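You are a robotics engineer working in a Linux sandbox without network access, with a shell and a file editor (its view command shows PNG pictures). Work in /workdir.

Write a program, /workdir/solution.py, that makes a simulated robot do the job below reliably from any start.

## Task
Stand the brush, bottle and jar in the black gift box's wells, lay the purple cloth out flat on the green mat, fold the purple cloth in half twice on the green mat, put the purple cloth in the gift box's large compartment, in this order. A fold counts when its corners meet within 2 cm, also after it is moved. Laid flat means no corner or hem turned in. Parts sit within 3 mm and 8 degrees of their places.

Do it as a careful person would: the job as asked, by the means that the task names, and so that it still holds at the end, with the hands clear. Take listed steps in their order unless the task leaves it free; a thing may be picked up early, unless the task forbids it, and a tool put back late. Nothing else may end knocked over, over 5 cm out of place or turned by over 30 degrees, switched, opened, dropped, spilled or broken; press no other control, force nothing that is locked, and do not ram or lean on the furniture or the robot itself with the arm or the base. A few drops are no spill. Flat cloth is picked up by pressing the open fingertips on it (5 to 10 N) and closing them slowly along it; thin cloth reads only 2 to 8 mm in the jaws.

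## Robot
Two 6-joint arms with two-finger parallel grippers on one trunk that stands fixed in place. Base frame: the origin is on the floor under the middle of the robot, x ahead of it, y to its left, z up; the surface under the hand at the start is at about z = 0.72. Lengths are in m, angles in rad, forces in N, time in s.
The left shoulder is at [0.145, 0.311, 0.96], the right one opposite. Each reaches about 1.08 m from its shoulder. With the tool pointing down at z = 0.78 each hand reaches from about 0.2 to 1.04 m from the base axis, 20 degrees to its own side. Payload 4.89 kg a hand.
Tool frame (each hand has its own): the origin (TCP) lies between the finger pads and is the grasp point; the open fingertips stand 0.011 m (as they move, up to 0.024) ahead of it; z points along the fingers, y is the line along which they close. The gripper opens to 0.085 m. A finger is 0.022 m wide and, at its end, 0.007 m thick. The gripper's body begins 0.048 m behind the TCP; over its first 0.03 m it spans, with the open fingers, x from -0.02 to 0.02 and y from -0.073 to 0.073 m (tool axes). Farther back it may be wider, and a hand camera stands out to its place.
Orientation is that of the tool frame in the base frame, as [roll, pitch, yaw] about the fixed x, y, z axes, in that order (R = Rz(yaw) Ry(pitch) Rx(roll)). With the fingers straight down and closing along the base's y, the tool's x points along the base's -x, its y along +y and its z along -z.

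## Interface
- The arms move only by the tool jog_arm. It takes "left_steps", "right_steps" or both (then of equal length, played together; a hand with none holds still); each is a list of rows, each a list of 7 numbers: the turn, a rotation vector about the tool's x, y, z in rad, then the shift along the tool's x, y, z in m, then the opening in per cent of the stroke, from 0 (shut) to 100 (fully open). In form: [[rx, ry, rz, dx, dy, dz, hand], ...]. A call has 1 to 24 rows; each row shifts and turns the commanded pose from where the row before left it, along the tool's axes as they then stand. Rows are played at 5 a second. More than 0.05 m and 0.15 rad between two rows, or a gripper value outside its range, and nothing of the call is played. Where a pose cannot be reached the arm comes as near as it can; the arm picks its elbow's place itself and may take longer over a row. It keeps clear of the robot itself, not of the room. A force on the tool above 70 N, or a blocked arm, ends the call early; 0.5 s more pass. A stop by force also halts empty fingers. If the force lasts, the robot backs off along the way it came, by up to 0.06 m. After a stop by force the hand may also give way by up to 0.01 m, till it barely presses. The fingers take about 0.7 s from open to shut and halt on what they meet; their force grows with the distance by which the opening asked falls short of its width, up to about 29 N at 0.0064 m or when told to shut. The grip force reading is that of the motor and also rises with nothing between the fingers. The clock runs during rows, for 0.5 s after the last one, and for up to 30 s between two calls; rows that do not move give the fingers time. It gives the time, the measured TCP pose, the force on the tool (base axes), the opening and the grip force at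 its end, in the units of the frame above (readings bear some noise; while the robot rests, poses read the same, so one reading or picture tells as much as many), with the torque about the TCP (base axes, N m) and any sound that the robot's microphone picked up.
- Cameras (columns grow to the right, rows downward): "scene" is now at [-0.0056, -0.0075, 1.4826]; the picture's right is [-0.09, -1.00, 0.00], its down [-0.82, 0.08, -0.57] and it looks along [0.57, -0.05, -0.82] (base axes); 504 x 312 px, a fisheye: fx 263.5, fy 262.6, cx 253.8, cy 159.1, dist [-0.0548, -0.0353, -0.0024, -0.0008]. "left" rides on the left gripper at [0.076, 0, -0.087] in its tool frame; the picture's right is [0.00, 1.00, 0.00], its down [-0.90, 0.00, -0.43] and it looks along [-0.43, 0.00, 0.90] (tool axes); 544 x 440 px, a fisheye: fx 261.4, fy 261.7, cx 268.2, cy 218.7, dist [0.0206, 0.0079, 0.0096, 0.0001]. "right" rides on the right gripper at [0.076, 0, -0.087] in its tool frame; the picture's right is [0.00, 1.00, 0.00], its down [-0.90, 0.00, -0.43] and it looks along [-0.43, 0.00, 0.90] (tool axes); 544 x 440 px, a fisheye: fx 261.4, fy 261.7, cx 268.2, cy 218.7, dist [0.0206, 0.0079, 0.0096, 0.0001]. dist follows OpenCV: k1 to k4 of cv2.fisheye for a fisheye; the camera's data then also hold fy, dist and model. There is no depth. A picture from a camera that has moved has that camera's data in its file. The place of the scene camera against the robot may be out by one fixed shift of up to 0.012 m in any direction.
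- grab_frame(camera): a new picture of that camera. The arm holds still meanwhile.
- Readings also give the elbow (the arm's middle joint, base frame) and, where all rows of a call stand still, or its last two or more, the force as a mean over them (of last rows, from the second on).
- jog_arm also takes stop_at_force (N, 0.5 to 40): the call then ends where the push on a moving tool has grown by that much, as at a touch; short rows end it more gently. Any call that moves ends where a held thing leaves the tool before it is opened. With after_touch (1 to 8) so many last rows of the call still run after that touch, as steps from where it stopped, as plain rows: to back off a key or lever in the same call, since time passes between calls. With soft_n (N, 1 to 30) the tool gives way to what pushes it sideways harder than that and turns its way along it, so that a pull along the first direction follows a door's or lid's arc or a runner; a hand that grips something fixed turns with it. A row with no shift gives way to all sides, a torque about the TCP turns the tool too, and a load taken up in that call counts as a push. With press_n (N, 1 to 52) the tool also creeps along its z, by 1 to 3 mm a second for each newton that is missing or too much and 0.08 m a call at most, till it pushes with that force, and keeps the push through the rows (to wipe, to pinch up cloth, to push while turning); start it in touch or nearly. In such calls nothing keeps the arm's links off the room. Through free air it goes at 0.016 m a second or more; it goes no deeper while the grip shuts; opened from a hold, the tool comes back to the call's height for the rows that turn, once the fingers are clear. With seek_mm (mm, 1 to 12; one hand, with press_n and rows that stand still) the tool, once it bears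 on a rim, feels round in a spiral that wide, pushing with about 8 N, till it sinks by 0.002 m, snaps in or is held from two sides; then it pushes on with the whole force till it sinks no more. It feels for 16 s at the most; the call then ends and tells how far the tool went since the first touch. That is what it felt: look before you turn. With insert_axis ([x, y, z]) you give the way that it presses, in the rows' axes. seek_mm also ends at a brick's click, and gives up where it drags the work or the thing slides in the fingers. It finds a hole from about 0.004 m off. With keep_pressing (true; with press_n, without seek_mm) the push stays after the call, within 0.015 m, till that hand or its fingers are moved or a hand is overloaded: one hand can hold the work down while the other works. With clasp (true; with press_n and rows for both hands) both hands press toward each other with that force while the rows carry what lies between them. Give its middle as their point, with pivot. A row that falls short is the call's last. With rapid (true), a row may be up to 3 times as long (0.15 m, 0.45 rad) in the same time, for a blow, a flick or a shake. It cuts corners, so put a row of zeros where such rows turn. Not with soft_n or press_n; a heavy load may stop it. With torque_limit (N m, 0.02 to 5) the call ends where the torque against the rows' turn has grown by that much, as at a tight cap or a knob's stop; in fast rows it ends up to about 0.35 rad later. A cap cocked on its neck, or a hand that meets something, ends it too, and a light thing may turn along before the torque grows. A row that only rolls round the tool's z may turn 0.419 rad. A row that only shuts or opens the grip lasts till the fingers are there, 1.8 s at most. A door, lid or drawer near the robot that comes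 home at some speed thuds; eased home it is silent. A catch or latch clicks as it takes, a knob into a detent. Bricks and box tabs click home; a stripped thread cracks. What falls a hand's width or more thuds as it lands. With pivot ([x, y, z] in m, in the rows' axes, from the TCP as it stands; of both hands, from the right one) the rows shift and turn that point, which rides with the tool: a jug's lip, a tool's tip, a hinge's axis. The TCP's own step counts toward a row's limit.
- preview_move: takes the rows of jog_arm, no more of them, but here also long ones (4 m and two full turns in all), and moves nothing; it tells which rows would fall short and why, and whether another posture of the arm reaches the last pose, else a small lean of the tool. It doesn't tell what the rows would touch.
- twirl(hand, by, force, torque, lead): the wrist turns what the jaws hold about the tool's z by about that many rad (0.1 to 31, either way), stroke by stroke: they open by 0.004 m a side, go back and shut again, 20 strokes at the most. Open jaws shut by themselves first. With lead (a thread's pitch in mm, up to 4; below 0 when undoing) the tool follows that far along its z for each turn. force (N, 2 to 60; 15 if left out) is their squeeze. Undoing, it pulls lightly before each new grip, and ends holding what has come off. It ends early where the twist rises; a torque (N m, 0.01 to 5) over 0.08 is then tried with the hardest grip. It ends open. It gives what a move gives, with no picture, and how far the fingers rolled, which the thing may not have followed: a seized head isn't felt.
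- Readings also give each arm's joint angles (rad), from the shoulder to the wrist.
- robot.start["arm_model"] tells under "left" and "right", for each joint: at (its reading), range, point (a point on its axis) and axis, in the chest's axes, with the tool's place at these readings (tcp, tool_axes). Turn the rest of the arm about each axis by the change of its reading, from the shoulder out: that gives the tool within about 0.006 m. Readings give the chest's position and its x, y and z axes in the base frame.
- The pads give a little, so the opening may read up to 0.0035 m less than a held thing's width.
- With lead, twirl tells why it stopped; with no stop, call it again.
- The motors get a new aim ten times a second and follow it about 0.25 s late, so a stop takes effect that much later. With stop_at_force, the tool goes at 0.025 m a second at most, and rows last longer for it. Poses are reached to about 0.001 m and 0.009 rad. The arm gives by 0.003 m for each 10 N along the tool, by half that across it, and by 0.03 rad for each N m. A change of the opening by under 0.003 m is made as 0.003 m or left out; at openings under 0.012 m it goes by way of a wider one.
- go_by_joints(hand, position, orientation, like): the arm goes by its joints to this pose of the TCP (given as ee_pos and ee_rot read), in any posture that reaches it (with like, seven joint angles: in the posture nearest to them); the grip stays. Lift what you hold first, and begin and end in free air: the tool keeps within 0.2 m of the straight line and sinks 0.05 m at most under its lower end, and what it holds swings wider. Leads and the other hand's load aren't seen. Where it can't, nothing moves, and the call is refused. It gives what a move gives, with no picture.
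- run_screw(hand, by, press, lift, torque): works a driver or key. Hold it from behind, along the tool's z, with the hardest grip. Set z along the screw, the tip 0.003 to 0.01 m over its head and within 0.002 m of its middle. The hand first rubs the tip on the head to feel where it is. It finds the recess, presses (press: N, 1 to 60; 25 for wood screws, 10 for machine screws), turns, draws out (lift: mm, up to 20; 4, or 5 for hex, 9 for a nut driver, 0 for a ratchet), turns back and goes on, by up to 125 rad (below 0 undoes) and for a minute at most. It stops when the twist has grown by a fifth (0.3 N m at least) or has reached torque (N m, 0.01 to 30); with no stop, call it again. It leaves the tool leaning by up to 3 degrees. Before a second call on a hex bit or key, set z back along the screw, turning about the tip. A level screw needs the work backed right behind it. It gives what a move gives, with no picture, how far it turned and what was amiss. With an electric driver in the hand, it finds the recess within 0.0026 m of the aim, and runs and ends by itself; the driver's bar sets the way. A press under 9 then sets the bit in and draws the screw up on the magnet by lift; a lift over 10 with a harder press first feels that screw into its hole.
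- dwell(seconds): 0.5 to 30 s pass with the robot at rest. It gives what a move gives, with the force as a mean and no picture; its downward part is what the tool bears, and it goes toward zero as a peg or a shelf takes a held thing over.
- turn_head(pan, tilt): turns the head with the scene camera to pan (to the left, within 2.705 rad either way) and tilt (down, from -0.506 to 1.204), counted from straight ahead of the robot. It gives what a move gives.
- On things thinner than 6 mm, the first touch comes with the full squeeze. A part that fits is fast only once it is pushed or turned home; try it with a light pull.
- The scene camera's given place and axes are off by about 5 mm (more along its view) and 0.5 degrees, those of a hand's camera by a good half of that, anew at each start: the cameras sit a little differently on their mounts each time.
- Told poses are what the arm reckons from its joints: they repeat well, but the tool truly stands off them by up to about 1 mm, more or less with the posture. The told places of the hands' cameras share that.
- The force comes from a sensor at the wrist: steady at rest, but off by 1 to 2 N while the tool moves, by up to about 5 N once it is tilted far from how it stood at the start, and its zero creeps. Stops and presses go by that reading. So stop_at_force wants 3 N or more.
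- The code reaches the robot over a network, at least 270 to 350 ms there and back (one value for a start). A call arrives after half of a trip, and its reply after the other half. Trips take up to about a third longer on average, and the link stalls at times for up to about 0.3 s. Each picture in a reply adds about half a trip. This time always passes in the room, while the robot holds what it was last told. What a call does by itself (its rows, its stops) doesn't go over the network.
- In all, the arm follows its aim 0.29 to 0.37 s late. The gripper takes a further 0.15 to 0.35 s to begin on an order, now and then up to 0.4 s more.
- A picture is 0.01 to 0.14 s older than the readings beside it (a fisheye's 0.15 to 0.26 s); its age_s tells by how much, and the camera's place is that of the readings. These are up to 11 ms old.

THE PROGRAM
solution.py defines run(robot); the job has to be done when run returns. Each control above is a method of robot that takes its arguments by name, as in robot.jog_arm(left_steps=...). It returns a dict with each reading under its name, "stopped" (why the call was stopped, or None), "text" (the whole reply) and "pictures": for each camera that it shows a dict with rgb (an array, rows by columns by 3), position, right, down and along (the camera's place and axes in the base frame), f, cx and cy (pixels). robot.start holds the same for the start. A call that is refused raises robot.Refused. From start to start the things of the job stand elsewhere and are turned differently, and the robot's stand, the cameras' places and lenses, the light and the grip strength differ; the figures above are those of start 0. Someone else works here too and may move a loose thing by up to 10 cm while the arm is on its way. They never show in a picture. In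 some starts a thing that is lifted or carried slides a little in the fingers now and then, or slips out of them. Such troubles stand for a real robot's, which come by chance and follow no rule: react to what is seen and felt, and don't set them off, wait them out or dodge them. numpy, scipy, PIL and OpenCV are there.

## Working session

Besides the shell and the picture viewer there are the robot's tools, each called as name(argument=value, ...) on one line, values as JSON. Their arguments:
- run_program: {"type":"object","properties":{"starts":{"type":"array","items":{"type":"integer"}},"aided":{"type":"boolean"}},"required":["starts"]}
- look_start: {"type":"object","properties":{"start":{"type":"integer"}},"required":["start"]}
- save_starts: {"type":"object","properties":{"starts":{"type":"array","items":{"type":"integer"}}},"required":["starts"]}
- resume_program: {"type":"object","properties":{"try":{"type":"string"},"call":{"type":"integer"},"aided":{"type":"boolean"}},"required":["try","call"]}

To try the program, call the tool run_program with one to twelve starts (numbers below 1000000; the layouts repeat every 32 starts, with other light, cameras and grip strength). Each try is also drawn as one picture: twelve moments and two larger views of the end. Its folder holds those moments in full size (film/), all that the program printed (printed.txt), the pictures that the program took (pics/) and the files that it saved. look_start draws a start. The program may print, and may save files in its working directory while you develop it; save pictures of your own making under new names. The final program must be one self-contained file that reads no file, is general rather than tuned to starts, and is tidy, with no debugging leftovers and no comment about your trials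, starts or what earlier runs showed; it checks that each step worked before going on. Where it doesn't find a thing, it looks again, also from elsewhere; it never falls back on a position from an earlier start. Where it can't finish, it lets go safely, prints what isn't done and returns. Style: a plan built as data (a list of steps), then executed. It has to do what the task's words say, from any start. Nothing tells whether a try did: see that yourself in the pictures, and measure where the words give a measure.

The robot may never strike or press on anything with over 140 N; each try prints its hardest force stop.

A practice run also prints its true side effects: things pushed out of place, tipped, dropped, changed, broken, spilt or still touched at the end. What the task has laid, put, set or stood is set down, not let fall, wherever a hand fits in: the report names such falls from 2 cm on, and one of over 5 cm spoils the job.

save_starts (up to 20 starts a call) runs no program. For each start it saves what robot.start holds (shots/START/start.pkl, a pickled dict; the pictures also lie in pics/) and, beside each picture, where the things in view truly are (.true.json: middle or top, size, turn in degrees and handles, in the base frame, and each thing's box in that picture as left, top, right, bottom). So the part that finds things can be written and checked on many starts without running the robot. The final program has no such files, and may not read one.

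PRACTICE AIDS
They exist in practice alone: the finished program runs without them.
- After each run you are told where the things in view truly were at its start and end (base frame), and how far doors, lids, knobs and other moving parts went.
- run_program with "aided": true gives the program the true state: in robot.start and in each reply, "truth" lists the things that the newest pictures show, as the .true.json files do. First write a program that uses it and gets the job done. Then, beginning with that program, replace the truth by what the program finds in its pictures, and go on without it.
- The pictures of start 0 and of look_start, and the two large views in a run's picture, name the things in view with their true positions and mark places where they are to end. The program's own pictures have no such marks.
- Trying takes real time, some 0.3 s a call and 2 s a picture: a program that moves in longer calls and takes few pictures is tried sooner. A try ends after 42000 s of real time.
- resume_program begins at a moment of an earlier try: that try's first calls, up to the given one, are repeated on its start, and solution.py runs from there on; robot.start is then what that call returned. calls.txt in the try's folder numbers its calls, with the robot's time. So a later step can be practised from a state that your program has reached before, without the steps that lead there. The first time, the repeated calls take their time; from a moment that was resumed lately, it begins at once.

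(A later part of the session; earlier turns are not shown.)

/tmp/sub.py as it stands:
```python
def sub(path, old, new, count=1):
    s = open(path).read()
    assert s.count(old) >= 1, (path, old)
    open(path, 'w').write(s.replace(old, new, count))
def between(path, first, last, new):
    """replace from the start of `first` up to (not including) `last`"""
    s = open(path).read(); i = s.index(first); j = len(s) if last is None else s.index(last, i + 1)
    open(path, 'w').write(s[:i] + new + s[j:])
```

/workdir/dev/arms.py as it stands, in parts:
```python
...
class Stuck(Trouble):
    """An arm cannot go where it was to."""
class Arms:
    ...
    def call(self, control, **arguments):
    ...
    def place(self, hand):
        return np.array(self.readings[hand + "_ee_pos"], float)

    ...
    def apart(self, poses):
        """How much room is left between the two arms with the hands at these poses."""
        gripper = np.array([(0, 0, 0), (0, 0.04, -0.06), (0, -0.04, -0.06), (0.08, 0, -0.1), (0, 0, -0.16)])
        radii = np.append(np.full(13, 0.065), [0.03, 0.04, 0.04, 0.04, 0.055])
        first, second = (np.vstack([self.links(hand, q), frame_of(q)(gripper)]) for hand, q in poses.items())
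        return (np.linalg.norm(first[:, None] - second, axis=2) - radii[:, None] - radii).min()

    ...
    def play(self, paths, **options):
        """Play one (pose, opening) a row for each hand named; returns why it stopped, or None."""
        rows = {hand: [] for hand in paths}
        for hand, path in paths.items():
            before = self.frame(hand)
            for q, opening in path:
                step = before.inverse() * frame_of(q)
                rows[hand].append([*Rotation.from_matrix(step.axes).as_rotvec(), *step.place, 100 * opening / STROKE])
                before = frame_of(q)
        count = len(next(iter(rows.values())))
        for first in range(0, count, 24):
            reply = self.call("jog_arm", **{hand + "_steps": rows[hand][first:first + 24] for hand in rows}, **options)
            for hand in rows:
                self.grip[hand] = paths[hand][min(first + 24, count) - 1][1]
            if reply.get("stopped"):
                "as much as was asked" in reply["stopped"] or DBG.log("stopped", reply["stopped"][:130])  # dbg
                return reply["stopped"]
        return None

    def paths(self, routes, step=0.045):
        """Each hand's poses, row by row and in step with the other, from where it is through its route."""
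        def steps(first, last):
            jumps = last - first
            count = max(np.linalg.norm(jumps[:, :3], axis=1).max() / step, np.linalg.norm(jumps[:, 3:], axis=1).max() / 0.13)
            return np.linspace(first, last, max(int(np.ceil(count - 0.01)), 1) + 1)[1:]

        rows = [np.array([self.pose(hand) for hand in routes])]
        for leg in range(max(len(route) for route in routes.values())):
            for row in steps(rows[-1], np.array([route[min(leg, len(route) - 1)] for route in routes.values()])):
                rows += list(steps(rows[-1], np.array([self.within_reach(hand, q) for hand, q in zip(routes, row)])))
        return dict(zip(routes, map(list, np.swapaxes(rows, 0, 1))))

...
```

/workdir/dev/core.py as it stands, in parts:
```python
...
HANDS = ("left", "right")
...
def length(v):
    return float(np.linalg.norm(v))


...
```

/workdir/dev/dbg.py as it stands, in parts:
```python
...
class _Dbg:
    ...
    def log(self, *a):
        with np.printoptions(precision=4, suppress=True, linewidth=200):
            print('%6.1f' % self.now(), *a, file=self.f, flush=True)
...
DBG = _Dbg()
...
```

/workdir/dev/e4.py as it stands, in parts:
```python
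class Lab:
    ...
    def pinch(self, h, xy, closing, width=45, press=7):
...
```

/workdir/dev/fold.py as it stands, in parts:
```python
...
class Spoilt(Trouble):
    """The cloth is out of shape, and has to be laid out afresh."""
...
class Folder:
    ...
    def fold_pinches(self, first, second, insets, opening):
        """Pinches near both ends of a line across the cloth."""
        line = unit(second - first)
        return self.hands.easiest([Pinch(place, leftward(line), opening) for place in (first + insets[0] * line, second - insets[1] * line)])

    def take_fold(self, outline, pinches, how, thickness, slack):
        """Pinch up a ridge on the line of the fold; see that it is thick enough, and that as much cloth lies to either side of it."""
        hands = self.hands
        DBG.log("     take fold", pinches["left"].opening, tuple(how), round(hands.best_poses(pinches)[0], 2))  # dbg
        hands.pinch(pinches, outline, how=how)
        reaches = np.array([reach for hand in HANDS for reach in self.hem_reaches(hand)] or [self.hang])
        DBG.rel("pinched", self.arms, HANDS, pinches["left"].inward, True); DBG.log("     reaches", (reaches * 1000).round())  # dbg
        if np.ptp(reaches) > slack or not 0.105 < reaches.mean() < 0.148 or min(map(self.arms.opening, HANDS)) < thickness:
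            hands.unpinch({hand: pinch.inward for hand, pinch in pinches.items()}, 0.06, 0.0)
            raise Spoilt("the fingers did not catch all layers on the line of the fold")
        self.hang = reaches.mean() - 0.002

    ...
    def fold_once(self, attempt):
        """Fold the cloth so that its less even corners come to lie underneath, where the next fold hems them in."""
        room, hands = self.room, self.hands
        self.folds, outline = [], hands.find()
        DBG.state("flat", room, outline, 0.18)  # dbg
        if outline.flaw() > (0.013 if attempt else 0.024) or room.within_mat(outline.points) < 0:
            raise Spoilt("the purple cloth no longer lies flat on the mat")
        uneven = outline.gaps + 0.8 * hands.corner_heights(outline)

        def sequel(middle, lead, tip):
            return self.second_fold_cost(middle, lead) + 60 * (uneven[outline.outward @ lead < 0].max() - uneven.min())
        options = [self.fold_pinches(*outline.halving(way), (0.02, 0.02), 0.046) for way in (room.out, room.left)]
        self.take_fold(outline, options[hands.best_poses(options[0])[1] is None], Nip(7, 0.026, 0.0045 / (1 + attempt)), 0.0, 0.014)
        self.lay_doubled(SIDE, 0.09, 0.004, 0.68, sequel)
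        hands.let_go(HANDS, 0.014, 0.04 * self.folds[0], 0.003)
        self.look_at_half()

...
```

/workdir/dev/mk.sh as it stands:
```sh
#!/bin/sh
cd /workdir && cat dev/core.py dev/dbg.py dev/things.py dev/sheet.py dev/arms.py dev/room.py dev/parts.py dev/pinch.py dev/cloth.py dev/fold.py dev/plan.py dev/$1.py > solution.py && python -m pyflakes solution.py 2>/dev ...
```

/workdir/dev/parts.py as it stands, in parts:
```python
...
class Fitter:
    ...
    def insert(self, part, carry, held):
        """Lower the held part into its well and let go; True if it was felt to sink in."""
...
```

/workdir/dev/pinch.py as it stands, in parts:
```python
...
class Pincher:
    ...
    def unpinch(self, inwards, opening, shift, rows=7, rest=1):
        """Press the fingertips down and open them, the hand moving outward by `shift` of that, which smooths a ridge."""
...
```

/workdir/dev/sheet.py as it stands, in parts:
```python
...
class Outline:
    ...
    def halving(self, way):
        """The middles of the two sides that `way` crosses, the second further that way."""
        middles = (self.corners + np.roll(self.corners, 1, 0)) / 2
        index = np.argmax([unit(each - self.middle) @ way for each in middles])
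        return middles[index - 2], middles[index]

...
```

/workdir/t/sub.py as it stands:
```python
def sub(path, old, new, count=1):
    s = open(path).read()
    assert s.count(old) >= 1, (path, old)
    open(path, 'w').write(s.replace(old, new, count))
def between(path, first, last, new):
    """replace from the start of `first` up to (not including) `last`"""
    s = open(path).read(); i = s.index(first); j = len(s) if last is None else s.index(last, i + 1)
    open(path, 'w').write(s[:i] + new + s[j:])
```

```bash
cd /workdir; cat > t/ed27.py <<'E'
import sys; sys.path.insert(0,'t')
from sub import *
sub('dev/arms.py','radii = np.append(np.full(13, 0.065), [0.03, 0.04, 0.04, 0.04, 0.055])','radii = np.array([0.065] * 3 + [0.095] + [0.065] * 9 + [0.03, 0.04, 0.04, 0.04, 0.055])')
between('dev/arms.py','        count = len(next(iter(rows.values())))','    def paths(','''        for first in range(0, len(next(iter(rows.values()))), 24):
            if first and any(length(self.place(hand) - path[first - 1][0][:3]) > 0.02 for hand, path in paths.items()):
                raise Stuck("an arm was held up on its way")
            reply = self.call("jog_arm", **{hand + "_steps": rows[hand][first:first + 24] for hand in rows}, **options)
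            for hand, path in paths.items():
                self.grip[hand] = path[:first + 24][-1][1]
            if reply.get("stopped"):
                "as much as was asked" in reply["stopped"] or DBG.log("stopped", reply["stopped"][:130])  # dbg
                return reply["stopped"]
        return None

''')
sub('dev/fold.py','''        options = [self.fold_pinches(*outline.halving(way), (0.02, 0.02), 0.046) for way in (room.out, room.left)]
''','''        ways = (room.out, room.left) if attempt < 2 else (room.left, room.out)
        options = [self.fold_pinches(*outline.halving(way), (0.02, 0.02), 0.046) for way in ways]
''')
between('dev/fold.py','        if np.ptp(reaches) > slack or','        self.hang = reaches.mean()','''        thinnest, askew = min(map(self.arms.opening, HANDS)), np.ptp(reaches) > slack or not 0.105 < reaches.mean() < 0.148
        if askew or thinnest < thickness:
            hands.unpinch({hand: pinch.inward for hand, pinch in pinches.items()}, 0.06, 0.0)
            raise Spoilt(f"the ridge is {1000 * thinnest:.1f} mm thick, and the hems lie {np.round(1000 * reaches)} mm from it")
''')
E
python t/ed27.py; cat dev/parts.py
```

```text
# ---------------------------------------------------------------- standing the parts in their wells

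# `held` is the hand's frame in the part's own; `pick` and `put` are the hand's poses at either end.
Carry = namedtuple("Carry", "cost hand held pick put opening")


class Fitter:
    """Stands the parts in the box's wells."""

    def __init__(self, room):
        self.room, self.arms = room, room.arms
        self.whims = {}          # extra costs that vary the choice of grip from one attempt to the next
        self.doubted = None      # where a part was thought to be when it last seemed to have been moved
        self.carried = None

    def seat(self, part):
        return self.room.box * Frame(at_height(part.well, WELL_FLOOR), np.eye(3))

    def strain(self, hand, q, width, play, obstacles):
        """How awkward it is to come down to q with the fingers `play` wider than `width`; infinite where that cannot be done."""
        arms = self.arms
        if arms.stretch(hand, q) > -0.002 or arms.cramp(hand, q) > -0.002 or arms.twist(hand, q) > arms.ROLL - 0.15:
            return np.inf
        free = min(clearance(shifted(q, z=z), width + play, obstacles) for z in (0.0, 0.015, 0.035))
        if free < -0.001 or any(clearance(q, width + gap, obstacles) < -0.001 for gap in np.arange(-0.005, play, 0.008)):
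            return np.inf
        return 60 * max(0.008 - free, 0) + 0.04 * arms.twist(hand, q) + 12 * self.room.crowding(hand, q)

    def grasps(self, part, frame, pitch):
        """The ways to grip the part with the fingers pitched so, each as (cost, hand's pose, its frame in the part's)."""
        lying = frame.tilt() > 0.8
        aim = frame(UP * (min(0.028, part.height / 2) if lying else part.hold))
        if lying:
            depth, yaws = 0.005, bearing(frame.axes[:, 2]) + np.array([0, np.pi])
        else:
            depth = (part.hold - part.lowest - 0.011 * np.sin(abs(pitch))) / np.cos(pitch)
            yaws = np.arange(24) * np.pi / 12 if part.round else bearing(frame.axes[:, 1]) + np.array([0, np.pi])
        for yaw in yaws:
            slope = 0.0 if part.round else np.arcsin(-frame.axes[:2, 2] @ heading(yaw))
            upright = frame if part.round else Frame(frame.place, turned(UP * yaw) @ turned([0, -slope, 0]) @ turned(UP * np.pi / 2))
            square = frame_of(pose(aim, aim[2], yaw, heading(yaw) * (pitch + slope)))
            back = Frame(UP * (depth - fingertip(part.width)), np.eye(3))
            for roll in (0.0,) if part.round else (0.0, -0.12, 0.12, -0.24, 0.24):
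                rolled = Frame(aim, turned(at_height(heading(yaw), 0) * roll) @ square.axes)
                yield 3 * abs(roll), pose_of(rolled * back), upright.inverse() * square * back

    def best_carry(self, part, goals, pitches):
        """The least awkward way to take the part to one of the goals (frames), or None."""
        frame, obstacles, best = self.room.parts[part.name], self.room.obstacles(part), None
        for hand, pitch in itertools.product(HANDS, pitches):
            picks = []
            for cost, q, held in self.grasps(part, frame, pitch):
                q = self.arms.unwound(hand, q)
                cost += 1.5 * abs(pitch) + self.whims[hand] @ heading(q[3])
                picks += [(cost + extra + self.strain(hand, q, part.width, play, obstacles), q, held, part.width + play)
                          for extra, play in ((0.0, 0.02), (0.15, 0.008))]
            picks = sorted((each for each in picks if np.isfinite(each[0])), key=lambda each: each[0])
            for (cost, pick, held, opening), goal in itertools.product(picks[:1 if part.round and frame.tilt() < 0.8 else 4], goals):
                put = self.arms.unwound(hand, pose_of(goal * held))
                total = cost + self.strain(hand, put, part.width, 0.008, obstacles)
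                if total < (np.inf if best is None else best.cost):
                    best = Carry(total, hand, held, pick, put, opening)
        return best

    def free_spot(self, part):
        """A place on the mat, clear of the things, that both hands come near."""
        room = self.room
        spots = [room.spot(*offset) for offset in itertools.product(np.linspace(-0.15, 0.15, 7), repeat=2)]
        obstacles = room.obstacles(part)[:, :2]
        return min(spots, key=lambda xy: max(length(xy - self.arms.shoulder[hand][:2]) for hand in HANDS)
                   + 5 * max(0.0, 0.13 - np.linalg.norm(obstacles - xy, axis=1).min()))

    def plan(self, part):
        """The next carry, and whether it ends in the well; else it ends on the mat, upright where it can."""
        frame, spot = self.room.parts[part.name], self.free_spot(part)
        spins = [Frame((0, 0, 0), turned(UP * yaw)) for yaw in np.arange(24) * np.pi / 12]
        standing = [Frame(at_height(spot, TABLE), spin.axes) for spin in spins]
        gentle, near_spot = (0.0, -0.08, 0.08, -0.16, 0.16, -0.25, 0.25, -0.35, 0.35, -0.45), length(frame.place[:2] - spot) < 0.1
        if frame.tilt() < 0.8:
            carry = self.best_carry(part, [self.seat(part) * spin for spin in spins[::1 if part.round else 12]], gentle)
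            home = carry is not None and (carry.cost < 1.6 or near_spot)
            carry = carry if home else self.best_carry(part, standing, gentle)
        else:
            axes = turned(UP * (bearing(-self.room.to_box) - bearing(frame.axes[:, 2]))) @ frame.axes
            lying = Frame(at_height(spot, TABLE + part.width / 2) - axes[:, 2] * part.height / 2, axes)
            home, carry = False, near_spot and self.best_carry(part, standing, (-1.0, -1.1)) or self.best_carry(part, [lying], gentle)
        if carry is None:
            self.draw_clear(part)
            raise Trouble(f"there was no room to grip the {part.name}")
        return carry, home

    def draw_clear(self, part):
        """Press the fingertips on a part, and draw it a little way from what hems it in."""
        room, arms, frame = self.room, self.arms, self.room.parts[part.name]
        points, obstacles = frame(np.vstack([piece.points for piece in part.pieces])), room.obstacles(part)
        middle, body = frame(UP * part.height / 2)[:2], np.vstack([np.linspace(a, b, 8) for a, b in zip(points, points[::-1])])[:, :2]

        def freedom(way):
            gaps = [np.linalg.norm(obstacles[:, None, :2] - body - share * way, axis=2).min() for share in (0.3, 0.6, 1.0)]
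            return np.mean(gaps) + 0.1 * way @ unit(room.mat - middle)
        way, hand = max(ring(0.03, 16), key=freedom), room.handiest(middle)
        q = arms.unwound(hand, pose(middle, points[:, 2].max() + fingertip(0.012), bearing(leftward(way))), np.pi)
        q = arms.within_reach(hand, q)
        q = shifted(q, -q[4:] * fingertip(0.012))
        DBG.log("draw clear", way, q)  # dbg
        room.bring({hand: shifted(q, z=0.06)}, 0.012)
        arms.go(hand, shifted(q, z=0.012), rest=1)
        arms.go(hand, shifted(q, z=-0.012), step=0.004, stop_at_force=3)
        arms.go(hand, shifted(arms.pose(hand), way), step=0.004, press_n=4)
        arms.go(hand, shifted(arms.pose(hand), z=0.05))
        room.parts[part.name] = Frame(frame.place + at_height(way, 0), frame.axes)

    def still_there(self, part, hand):
        """Whether one more picture shows the part where it was measured, or it was measured there twice."""
        known = self.room.parts[part.name]
        view = self.arms.look(hand)
        if not view.shows(known(UP * part.height)) or self.doubted is not None and length(self.doubted - known.place) < 0.003:
            return True
        frame, overlap = part_closely(part, [view], known, (1.5,))
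        moved = view.cast(frame(UP * part.hold), TABLE) - view.cast(known(UP * part.hold), TABLE)
        DBG.log("still there", round(overlap, 2), moved * 1000)  # dbg
        self.doubted = None if overlap > 0.4 and length(moved) < 0.004 else known.place
        return self.doubted is None

    def pick(self, part, carry):
        """Grip the part; returns the hand's frame in the part's own."""
        arms, hand = self.arms, carry.hand
        self.room.bring({hand: shifted(carry.pick, z=0.075)}, STROKE)
        if not self.still_there(part, hand):
            raise Trouble(f"the {part.name} has been moved")
        arms.go(hand, shifted(carry.pick, z=0.045), grip=carry.opening, rest=1)
        if not arms.go(hand, carry.pick, step=0.006, stop_at_force=4):
            arms.go(hand, carry.pick, rest=1)
        DBG.log("down", (arms.place(hand) - carry.pick[:3]) * 1000, arms.readings[hand + "_force"])  # dbg
        if arms.place(hand)[2] - carry.pick[2] > 0.004:
            raise Trouble(f"the fingers met something on the way to the {part.name}")
        error = frame_of(carry.pick).inverse() * arms.frame(hand)
        arms.play({hand: [(arms.pose(hand), opening) for opening in (part.width + 0.004, part.width - 0.003, 0.0, 0.0)]})
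        DBG.log("gripped", arms.opening(hand), arms.squeeze(hand), error.place * 1000)  # dbg
        self.carried = (part, carry)
        if not self.holds(part, hand):
            raise Trouble(f"the fingers missed the {part.name}")
        return carry.held * Frame(error.place * (1, 0, 1), error.axes)

    def holds(self, part, hand):
        return part.width - 0.006 < self.arms.opening(hand) < part.width + 0.003 and self.arms.squeeze(hand) > 3

    def carry_over(self, part, carry):
        """Lift the part just over what lies on its way, and bring it above its goal."""
        arms, hand = self.arms, carry.hand
        obstacles = self.room.obstacles(part)
        way = np.linspace(arms.place(hand)[:2], carry.put[:2], 12)
        near = np.linalg.norm(obstacles[:, None, :2] - way, axis=2).min(1) < 0.09
        z = obstacles[near, 2].max(initial=TABLE + 0.01) + 0.016 + length(carry.held.place)
        arms.go(hand, shifted(arms.pose(hand), z=0.015), step=0.008)
        arms.go(hand, arms.raised(hand, z), shifted(carry.put, z=max(z - carry.put[2], 0.02)), step=0.03, rest=2)
        if not self.holds(part, hand):
            raise Slip(f"the {part.name} slipped from the fingers")

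    def lower(self, hand, put):
        """Lower the held part to `put`; True unless it comes to bear well above that."""
        arms = self.arms
        arms.go(hand, shifted(put, z=0.018), step=0.012, rest=1)
        arms.go(hand, shifted(put, z=0.016), rest=1)
        arms.go(hand, shifted(put, z=-0.006), step=0.002, stop_at_force=4)
        DBG.log("lowered", (arms.place(hand) - put[:3]) * 1000, arms.readings[hand + "_force"])  # dbg
        return arms.place(hand)[2] - put[2] < 0.0035

    def let_go(self, part, hand):
        arms, self.carried = self.arms, None
        arms.set_grips({hand: max(part.width, arms.opening(hand)) + 0.008}, 4)
        arms.go(hand, shifted(arms.pose(hand), z=0.05), step=0.015)

    def put_down(self):
        """Set a part that is still held back where it was taken, and open the fingers."""
        if self.carried:
            part, carry = self.carried
            with contextlib.suppress(Trouble):
                if self.holds(part, carry.hand):
                    self.carry_over(part, carry._replace(put=carry.pick))
            with contextlib.suppress(Trouble):
                if self.arms.opening(carry.hand) > 0.008 and self.arms.squeeze(carry.hand) > 3:
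                    self.arms.go(carry.hand, shifted(self.arms.pose(carry.hand), z=-0.2), step=0.005, stop_at_force=4)
            self.let_go(part, carry.hand)

    def insert(self, part, carry, held):
        """Lower the held part into its well and let go; True if it was felt to sink in."""
        room, arms, hand = self.room, self.arms, carry.hand
        spin = self.seat(part).inverse() * frame_of(carry.put) * carry.held.inverse()
        box, share = box_closely([arms.look(hand)], room.box, room.filled)
        DBG.log("box check", share, (box.place - room.box.place) * 1000)  # dbg
        if share < 0.5 or length(box(at_height(part.well, 0)) - room.box(at_height(part.well, 0))) > 0.0025:
            room.find_box(hand)
        put = arms.unwound(hand, pose_of(self.seat(part) * spin * held))
        if length(arms.place(hand)[:2] - put[:2]) > 0.01:
            room.bring({hand: shifted(put, z=0.03)})
        sunk = self.lower(hand, put)
        if not sunk:
            DBG.inhand("stuck", self, part, hand, held)  # dbg
            arms.play({hand: [(arms.pose(hand), 0.0)] * 3}, press_n=8, seek_mm=4, insert_axis=list(-arms.frame(hand).axes[2]))
            DBG.log("seek", (arms.place(hand) - put[:3]) * 1000, arms.readings["text"][:80], arms.readings["text"][-300:])  # dbg
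            sunk = arms.place(hand)[2] - put[2] < 0.0035
        left_at = (arms.frame(hand) * held.inverse()).place
        room.parts[part.name] = Frame(at_height(left_at[:2], self.seat(part).place[2]), (self.seat(part) * spin).axes)
        self.let_go(part, hand)
        return sunk

    def look_at(self, hand, frame):
        return self.room.views_of(hand, frame.place[:2], self.room.LOW + 0.005, (-1.57, 1.57))

    def seen_sunk(self, part, views, expected):
        """Whether the part is seen where it is expected, sunk in a well."""
        frame, overlap = part_closely(part, views, expected, sunk=INSERT_TOP - WELL_FLOOR)
        off = expected.inverse() * frame
        skew = 0.0 if part.round else abs(wrap(bearing(off.axes[:, 0]), np.pi))
        DBG.log("seated?", part.name, round(overlap, 2), off.place * 1000, round(np.degrees(skew), 1)); DBG.seat(part)  # dbg
        return overlap > 0.4 and length(off.place[:2]) < 0.004 and off.place[2] < 0.0035 and skew < 0.1

    def sits(self, part, hand):
        """Whether the part is seen in its well, with the box measured afresh."""
        room = self.room
        room.filled.add(part.well)
        room.find_box(hand)
        if self.seen_sunk(part, self.look_at(hand, self.seat(part)), self.seat(part)):
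            room.parts[part.name] = self.seat(part)
        else:
            room.filled.discard(part.well)
        return part.well in room.filled

    def stand(self, part, attempt):
        """Take the part to its well, by way of the mat if it lies on its side or is hard to get at."""
        room = self.room
        self.whims = {hand: room.dice.normal(size=2) * 0.1 * min(attempt, 3) for hand in HANDS}
        room.filled.discard(part.well)
        for _ in range(5):
            if part.name not in room.parts:
                room.find_part(part)
            looker = room.handiest(room.parts[part.name].place[:2])
            if not room.measure_part(part, looker):
                room.find_part(part)
                continue
            carry, home = self.plan(part)
            DBG.log("carry", part.name, home, round(carry.cost, 2), carry.hand, carry.pick, carry.put, carry.opening)  # dbg
            if home:
                if carry.hand != looker and not room.measure_part(part, carry.hand):
                    continue
                room.find_box(carry.hand)
                carry, home = self.plan(part)
            held = self.pick(part, carry)
            self.carry_over(part, carry)
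            if home:
                sunk, left_at = self.insert(part, carry, held), room.parts[part.name]
                if sunk and self.seen_sunk(part, self.look_at(carry.hand, left_at), left_at) or self.sits(part, carry.hand):
                    room.filled.add(part.well)
                    return
                raise Trouble(f"the {part.name} does not sit in its well")
            self.lower(carry.hand, carry.put)
            self.let_go(part, carry.hand)
            room.parts[part.name] = frame_of(carry.put) * carry.held.inverse()
        raise Trouble(f"the {part.name} could not be brought to its well")

    def review(self, attempt):
        """Look at each part in its well once more, and stand it there again if it has come out."""
        room = self.room
        hand = room.handiest(self.seat(PARTS[0]).place[:2])
        views = room.find_box(hand)
        for part in PARTS:
            if not self.seen_sunk(part, views, self.seat(part)) and not self.sits(part, hand):
                self.stand(part, attempt)
```

```bash
cd /workdir; cat dev/things.py
```

```text
# ---------------------------------------------------------------- seeing the mat

MAT = np.array([0.42, 0.44])     # its depth, and its width toward the gift box
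MAT_GREEN = np.array([-0.6, -0.26])


def greenness(view):
    red, blue, _ = view.tints()
    return np.minimum(-red - 0.2, -blue - 0.06)


def mat_corners(views):
    """The mat's corners as the views show them together, or None."""
    chart = Chart((0.6, 0.0), 0.9, 0.004)
    green = np.any([view.shows(chart.points) & (view.sample(greenness(view), chart.points) > 0) for view in views], 0)
    for outline, area in chart.patches(ndimage.binary_opening(ndimage.binary_closing(green), iterations=10))[:1]:
        corners = rectangle_round(outline)
        sides = np.linalg.norm(corners - np.roll(corners, 1, 0), axis=1)
        if area > 0.11 and 0.37 < sides.min() and sides.max() < 0.5:
            return corners
    return None


def colour_cast(views):
    """By how much a camera's red and blue are off, as told by the mat's green in its views."""
    samples = [np.stack(view.tints()[:2], -1)[ndimage.binary_erosion(greenness(view) > 0, iterations=2)] for view in views]
    return tuple(np.clip(np.median(np.vstack(samples + [MAT_GREEN]), 0) - MAT_GREEN, -0.15, 0.15).tolist())


def mount_error(views, centre):
    """How a hand's camera sits off its told place: what makes the mat's lines fall together in its views."""
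    points = Chart(centre, 0.2, 0.002).points
    on_mat = np.array([view.shows(points) & ndimage.binary_erosion(
        ndimage.binary_closing(view.sample(greenness(view), points) > 0, iterations=2), iterations=5) for view in views])
    used = on_mat & (on_mat.sum(0) > 1)
    error = np.zeros(6)
    for blur in (0.005, 0.002, 0.001):
        lines = []
        for view in views:
            light, width = view.tints()[2], blur * view.focal[0] / (view.place[2] - TABLE)
            ridges = cv2.morphologyEx(light, cv2.MORPH_TOPHAT, np.ones((5, 5), np.uint8))
            lines.append(cv2.GaussianBlur(ridges, (0, 0), width))

        def misfit(x):
            layers = np.array([view.remounted(x).sample(image, points) for view, image in zip(views, lines)])
            layers /= (layers * used).sum((1, 2), keepdims=True) / (used.sum((1, 2), keepdims=True) + 1e-9) + 1e-9
            spread = (layers - (layers * used).sum(0) / np.maximum(used.sum(0), 1))[used]
            return np.concatenate([spread, x[:3] / 0.002, x[3:] / 0.004])
        error = refine(misfit, error, np.repeat([0.15 * blur, 0.5 * blur], 3), 6)
    return error


# ---------------------------------------------------------------- seeing the gift box

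# The box's frame lies under its middle; x runs toward the insert with the wells.
BOX = np.array([0.29, 0.2, 0.03])
BOARD = np.array([0.31, 0.34, 0.008])    # the box stands on a board
BOX_WALL, BOX_FLOOR, WELL_FLOOR, INSERT_TOP = 0.003, 0.004, 0.008, 0.016
COMPARTMENT = np.array([-0.045, 0.0, BOX_FLOOR])
LONG_WELL, WIDE_WELL, NARROW_WELL = (0.095, 0.0337), (0.074, -0.06), (0.12, -0.06)


def ring(radius, count=24):
    return radius * heading(np.arange(count) * 2 * np.pi / count).T


def oblong(size, spacing):
    """Points along an oblong's sides, and the outward way at each."""
    points, ways = [], []
    for way in np.array([(1, 0), (0, 1), (-1, 0), (0, -1)]):
        reach = abs(leftward(way) @ size) / 2 - spacing / 2
        for along in np.linspace(-reach, reach, int(2 * reach / spacing) + 1):
            points.append(way * np.asarray(size) / 2 + along * leftward(way))
            ways.append(way)
    return np.array(points), np.array(ways, float)


def box_edges(filled):
    """Points on the box's sharp edges but for those of the filled wells, and the way to the dark side of each."""
    outer, inner = oblong(BOX[:2] - 0.002, 0.008), oblong(BOX[:2] - 2 * BOX_WALL, 0.008)
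    wells = {LONG_WELL: oblong((0.036, 0.102), 0.004), WIDE_WELL: (ring(0.017), ring(1)), NARROW_WELL: (ring(0.015), ring(1))}
    edges = [(outer[0], BOX[2], -outer[1]), (inner[0], BOX[2], inner[1])]
    edges += [(rim + well, INSERT_TOP, -outward) for well, (rim, outward) in wells.items() if well not in filled]
    return np.vstack([at_height(xy, z) for xy, z, _ in edges]), np.vstack([at_height(way, 0) for *_, way in edges])


def box_roughly(view, near, half):
    """Where a dark rim round a pale compartment and a grey insert fits best, and how well."""
    chart = Chart(near, half + 0.19, 0.005, TABLE + 0.027)
    light = view.tints()[2]
    light = np.where(purpleness(view) > 0, np.percentile(light, 90), light)       # the cloth may lie in the compartment
    light = np.where(view.shows(chart.points), view.sample(light.astype(np.float32), chart.points), np.nan)
    light = np.nan_to_num(light, nan=np.nanmedian(light) if np.isfinite(light).any() else 0.0).astype(np.float32)
    light = cv2.GaussianBlur(light, (0, 0), 1.0)
    around = Chart((0, 0), 0.1875, chart.cell).points[..., :2] + chart.cell / 2
    best = (-1.0, None)
    for yaw in np.radians(np.arange(0, 360, 4)):
        u, v = around @ heading(yaw), around @ leftward(heading(yaw))
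        beyond = np.maximum(np.abs(u) - BOX[0] / 2, np.abs(v) - BOX[1] / 2)
        pattern = np.select([beyond > 0.004, beyond > -0.01, u > 0.05], [0.0, -1.0, 0.3], 0.75).astype(np.float32)
        match = cv2.matchTemplate(light, cv2.GaussianBlur(pattern, (0, 0), 1.0), cv2.TM_CCOEFF_NORMED)
        _, score, _, cell = cv2.minMaxLoc(match)
        if score > best[0]:
            centre = chart.place(np.add(cell, len(pattern) // 2))
            best = (score, Frame(at_height(centre, TABLE + BOARD[2]), turned(UP * yaw)))
    return best


def board_edge(views, near):
    """Points along the edge of the board: the oblong of its size that is least like the blue table."""
    chart, warmth, best = Chart(near, 0.42, 0.005, TABLE + BOARD[2]), [], (-np.inf,)
    for view in views:
        red, blue, _ = view.tints()
        warmth.append(view.shows(chart.points) * view.sample(np.clip(red - blue + 0.3, 0, 0.3) * (red > -0.15), chart.points))
    around = Chart((0, 0), 0.2525, chart.cell).points + chart.cell / 2
    for yaw in np.radians(np.arange(0, 180, 3)):
        beyond = (np.abs(around @ turned(UP * yaw)) - BOARD / 2)[..., :2].max(-1)
        pattern = np.select([beyond > 0.02, beyond > 0, beyond > -0.02], [0.0, -1.0, 1.0], 0.1)
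        _, score, _, cell = cv2.minMaxLoc(cv2.matchTemplate(np.float32(np.max(warmth, 0)), np.float32(pattern), cv2.TM_CCORR))
        if score > best[0]:
            best = (score, Frame(at_height(chart.place(np.add(cell, len(pattern) // 2)), chart.z), turned(UP * yaw)))
    return best[1](at_height(oblong(BOARD[:2], 0.01)[0], 0.0))


def box_closely(views, guess, filled):
    """The box's frame fitted to its edges in the views, and the share of the edges that were found."""
    points, ways = box_edges(filled)
    lights = [view.tints()[2] for view in views]

    def moved(change):
        return guess.nudged(np.array([change[0], change[1], 0, 0, 0, change[2]]))

    change = np.zeros(3)
    for reach in (0.012, 0.006, 0.003, 0.0015):
        box, found, looked_for = moved(change), [], 0
        offsets, dark = np.linspace(-reach, reach, 41), ways @ box.axes.T
        for view, light in zip(views, lights):
            sight = view.place - box(points)
            facing = ((sight * dark).sum(1) > 0.12 * sight[:, 2]) & view.shows(box(points))
            if not facing.any():
                continue
            across = box(points[facing])[:, None] + dark[facing][:, None] * offsets[:, None]
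            step = 0.0007 * dark[facing][:, None]
            drop = np.exp(view.sample(light, across - step)) - np.exp(view.sample(light, across + step))
            best = (drop * (1 - 0.5 * (offsets / reach) ** 2)).argmax(1)
            rows = np.arange(len(best))
            clear = (drop[rows, best] > 6) & (best > 0) & (best < len(offsets) - 1)
            found.append((points[facing][clear], dark[facing][clear], across[rows, best][clear]))
            looked_for += facing.sum()
        if sum(len(each[0]) for each in found) < 25:
            return guess, 0.0
        own, normals, seen = map(np.vstack, zip(*found))

        def misfit(x):
            return ((moved(x)(own) - seen) * normals).sum(1)
        change = refine(misfit, change, np.array([0.001, 0.001, 0.01]), 6, reach / 5)
    return moved(change), float((np.abs(misfit(change)) < 0.001).sum() / looked_for)


def box_nearby(views, guess, filled):
    """The same, where the box may stand a few centimetres off the guess."""
    best = box_closely(views, guess, filled)
    for shift in itertools.product(np.linspace(-0.036, 0.036, 5), repeat=2):
        if best[1] < 0.8:
            best = max(best, box_closely(views, guess.nudged(np.append(shift, np.zeros(4))), filled), key=lambda found: found[1])
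    return best


# ---------------------------------------------------------------- seeing the parts

# A part is a stack of convex pieces on its foot; `coloured` marks those that show its tell-tale colour.
# It is gripped at the height `hold`, with the fingers ending no lower than `lowest`.
Piece = namedtuple("Piece", "points coloured")
Part = namedtuple("Part", "name pieces colour faintest width height round well hold lowest")


def turned_piece(profile, coloured):
    return Piece(np.vstack([at_height(ring(radius), z) for z, radius in profile]), coloured)


def block_piece(profile, size, coloured):
    corners = np.array([(1, 1), (-1, 1), (-1, -1), (1, -1)])
    return Piece(np.vstack([at_height(corners * (np.divide(size, 2) - inset), z)
                            for z, slim in profile for inset in (slim + np.array([(0, 0.002), (0.002, 0)]))]), coloured)


BRUSH = Part("brush", [block_piece([(0, 0), (0.008, 0)], (0.034, 0.1), True),
                       block_piece([(0.008, 0), (0.027, 0), (0.03, 0.003)], (0.034, 0.1), True)],
             lambda red, blue, light: np.minimum(red, 3 * (0.12 - blue)), 0.19,
             width=0.034, height=0.03, round=False, well=LONG_WELL, hold=0.021, lowest=0.0125)
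BOTTLE = Part("bottle", [turned_piece([(0, 0.016), (0.012, 0.016)], True),
                         turned_piece([(0.012, 0.0162), (0.045, 0.0162)], False),
                         turned_piece([(0.045, 0.016), (0.051, 0.016), (0.06, 0.008)], True),
                         turned_piece([(0.06, 0.009), (0.076, 0.009)], False)],
              lambda red, blue, light: np.minimum(blue - red - 0.1, 4 * blue), 0.43,
              width=0.032, height=0.076, round=True, well=WIDE_WELL, hold=0.042, lowest=0.03)
JAR = Part("jar", [turned_piece([(0, 0.0135), (0.017, 0.0135)], False),
                   turned_piece([(0.017, 0.014), (0.024, 0.014)], True)],
           lambda red, blue, light: np.minimum(-blue - 0.1, 3 * (0.42 - np.abs(red))) * (red > -0.15), 0.28,
           width=0.028, height=0.024, round=True, well=NARROW_WELL, hold=0.02, lowest=0.012)
PARTS = (BRUSH, BOTTLE, JAR)


def drawn(part, frame, view, chart, sunk):
    """How much of each of the chart's cells the part's colour would cover in a view."""
    canvas = np.zeros((3 * chart.size,) * 2, np.uint8)
    eye = frame.inverse()(view.place)[2]
    for piece in sorted(part.pieces, key=lambda piece: -abs(piece.points[:, 2].mean() - eye)):
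        points = np.maximum(piece.points, (-1, -1, sunk))
        cells = (chart.cells(view.cast(frame(points), chart.z)) * 3 + 1) * 16
        cv2.fillConvexPoly(canvas, cv2.convexHull(np.clip(cells, -2e4, 2e4).round().astype(np.int32)),
                           255 * piece.coloured, shift=4)
    return cv2.resize(canvas, (chart.size,) * 2, interpolation=cv2.INTER_AREA).astype(np.float32) / 255


def part_closely(part, views, guess, blurs=(4, 1.5, 0.8), sunk=0.0):
    """The part's frame fitted to its colour in the views, and how well the two overlap; `sunk` in a well, it stays level."""
    middle = guess(UP * part.height / 2)
    cell = np.mean([length(view.place - middle) / view.focal[0] for view in views])
    size = np.linalg.norm(np.vstack([piece.points for piece in part.pieces]) - UP * part.height / 2, axis=1).max()
    chart = Chart(middle, 1.25 * size + 14 * cell, cell, middle[2])
    shown = np.array([view.shows(chart.points) for view in views])
    seen = np.array([view.sample(part.colour(*view.tints()), chart.points) for view in views]) * shown
    if (seen > part.faintest).sum() < 12:
        return guess, 0.0
    seen = np.clip((seen / np.percentile(seen[seen > part.faintest], 60) - 0.38) / 0.3, 0, 1)
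    centred, foot = Frame(middle, guess.axes), Frame(-UP * part.height / 2, np.eye(3))
    stiffness = np.array([0, 0, 100, 0, 0, 0.5, 3.0])
    stiffness[3:5] = 300 if part.round or sunk else 15

    def expected(x):
        """The colour as the cameras would show it; the last number lets its edge creep in or out."""
        layers = [cv2.GaussianBlur(drawn(part, centred.nudged(x[:6]) * foot, view, chart, sunk), (0, 0), 1.6)
                  for view in views]
        return np.clip((np.array(layers) - 0.55 + x[6]) / 0.4 + 0.5, 0, 1) * shown

    change = np.zeros(7)
    for blur in blurs:
        def misfit(x):
            apart = [cv2.GaussianBlur(layer, (0, 0), blur).ravel() for layer in (expected(x) - seen).astype(np.float32)]
            return np.concatenate(apart + [x * stiffness])
        change = refine(misfit, change, np.append(np.repeat([1.0, 1 / size], 3) * cell * max(0.5, blur / 3), 0.05), 6)
    model = expected(change)
    near = ndimage.maximum_filter(model, (1, 9, 9)) > 0
    overlap = np.minimum(model, seen).sum() / (np.maximum(model, seen * near).sum() + 12)
    DBG.creep = change[6]  # dbg
    return centred.nudged(change[:6]) * foot, float(overlap * (change[6] < 0.3))


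def resting_frames(part, xy, way):
    """The ways the part may rest with its colour seen at xy and stretched along `way`."""
    foot = at_height(xy, TABLE + 0.006)
    if not part.round:
        return [Frame(foot, turned(UP * (way + np.pi / 2)))]
    frames = [Frame(foot, np.eye(3))]
    for yaw in np.arange(6) * np.pi / 3:
        axes = turned(UP * yaw) @ turned([0, np.pi / 2, 0])
        frames.append(Frame(foot + UP * part.width / 2 - axes[:, 2] * part.height * 0.6, axes))
    return frames


def spot_part(part, views, near, half):
    """The part's frame where it fits best within `half` of `near`, and how well it fits."""
    level = TABLE + 0.006 + 0.7 * part.height
    chart = Chart(near, half, max(0.001, half / 250), level)
    face = part.width * (part.width if part.round else 0.1)
    places, best = [], (None, 0.0)
    for view in views:
        mask = view.shows(chart.points) & (view.sample(part.colour(*view.tints()), chart.points) > part.faintest)
        for outline, area in chart.patches(ndimage.binary_opening(mask)):
            corners = rectangle_round(outline)
            long_side = max(corners[1] - corners[0], corners[2] - corners[1], key=length)
            centre = corners.mean(0)
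            if 0.15 * face < area < 2.6 * face and all(length(centre - other) > 0.012 for other, _ in places):
                places.append((centre, bearing(long_side)))
    for centre, way in sorted(places, key=lambda each: length(each[0] - near[:2]))[:8]:
        seeing = [view for view in views if view.shows(at_height(centre, level))]
        for guess in resting_frames(part, centre, way) if seeing else []:
            frame, overlap = part_closely(part, seeing, guess, (4, 1.5))
            if overlap > best[1] and -0.012 < frame(UP * part.height / 2)[2] - TABLE < 0.075:
                best = frame, overlap
            if best[1] > 0.75:
                return best
    return best
```

```bash
cd /workdir; ls; ls dev; cat dev/mk.sh; wc -l dev/{core,things,sheet,arms,room,parts,pinch,cloth,fold,plan}.py
```

```text
__pycache__
dev
dev021
dev026
pics
runs
shots
solution.py
start0
t
v
aid.py
arms.py
base.py
cloth.py
core.py
dbg.py
e1.py
e10.py
e11.py
e12.py
e13.py
e14.py
e15.py
e16.py
e2.py
e21.py
e22.py
e23.py
e3.py
e4.py
e5.py
e6.py
e7.py
e8.py
e9.py
fold.py
grid.py
mk.sh
mont.py
off.py
old13_cloth.py
old13_fold.py
old13_pinch.py
old16
old_cloth.py
old_core.py
old_pinch.py
old_sheet.py
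parts.py
pinch.py
plan.py
room.py
sheet.py
sol_013.py
things.py
#!/bin/sh
cd /workdir && cat dev/core.py dev/dbg.py dev/things.py dev/sheet.py dev/arms.py dev/room.py dev/parts.py dev/pinch.py dev/cloth.py dev/fold.py dev/plan.py dev/$1.py > solution.py && python -m pyflakes solution.py 2>/dev/null | head; python -c "import ast;ast.parse(open('/workdir/solution.py').read())"
   201 dev/core.py
   285 dev/things.py
   137 dev/sheet.py
   240 dev/arms.py
   236 dev/room.py
   270 dev/parts.py
   286 dev/pinch.py
   350 dev/cloth.py
   266 dev/fold.py
    59 dev/plan.py
  2330 total
```

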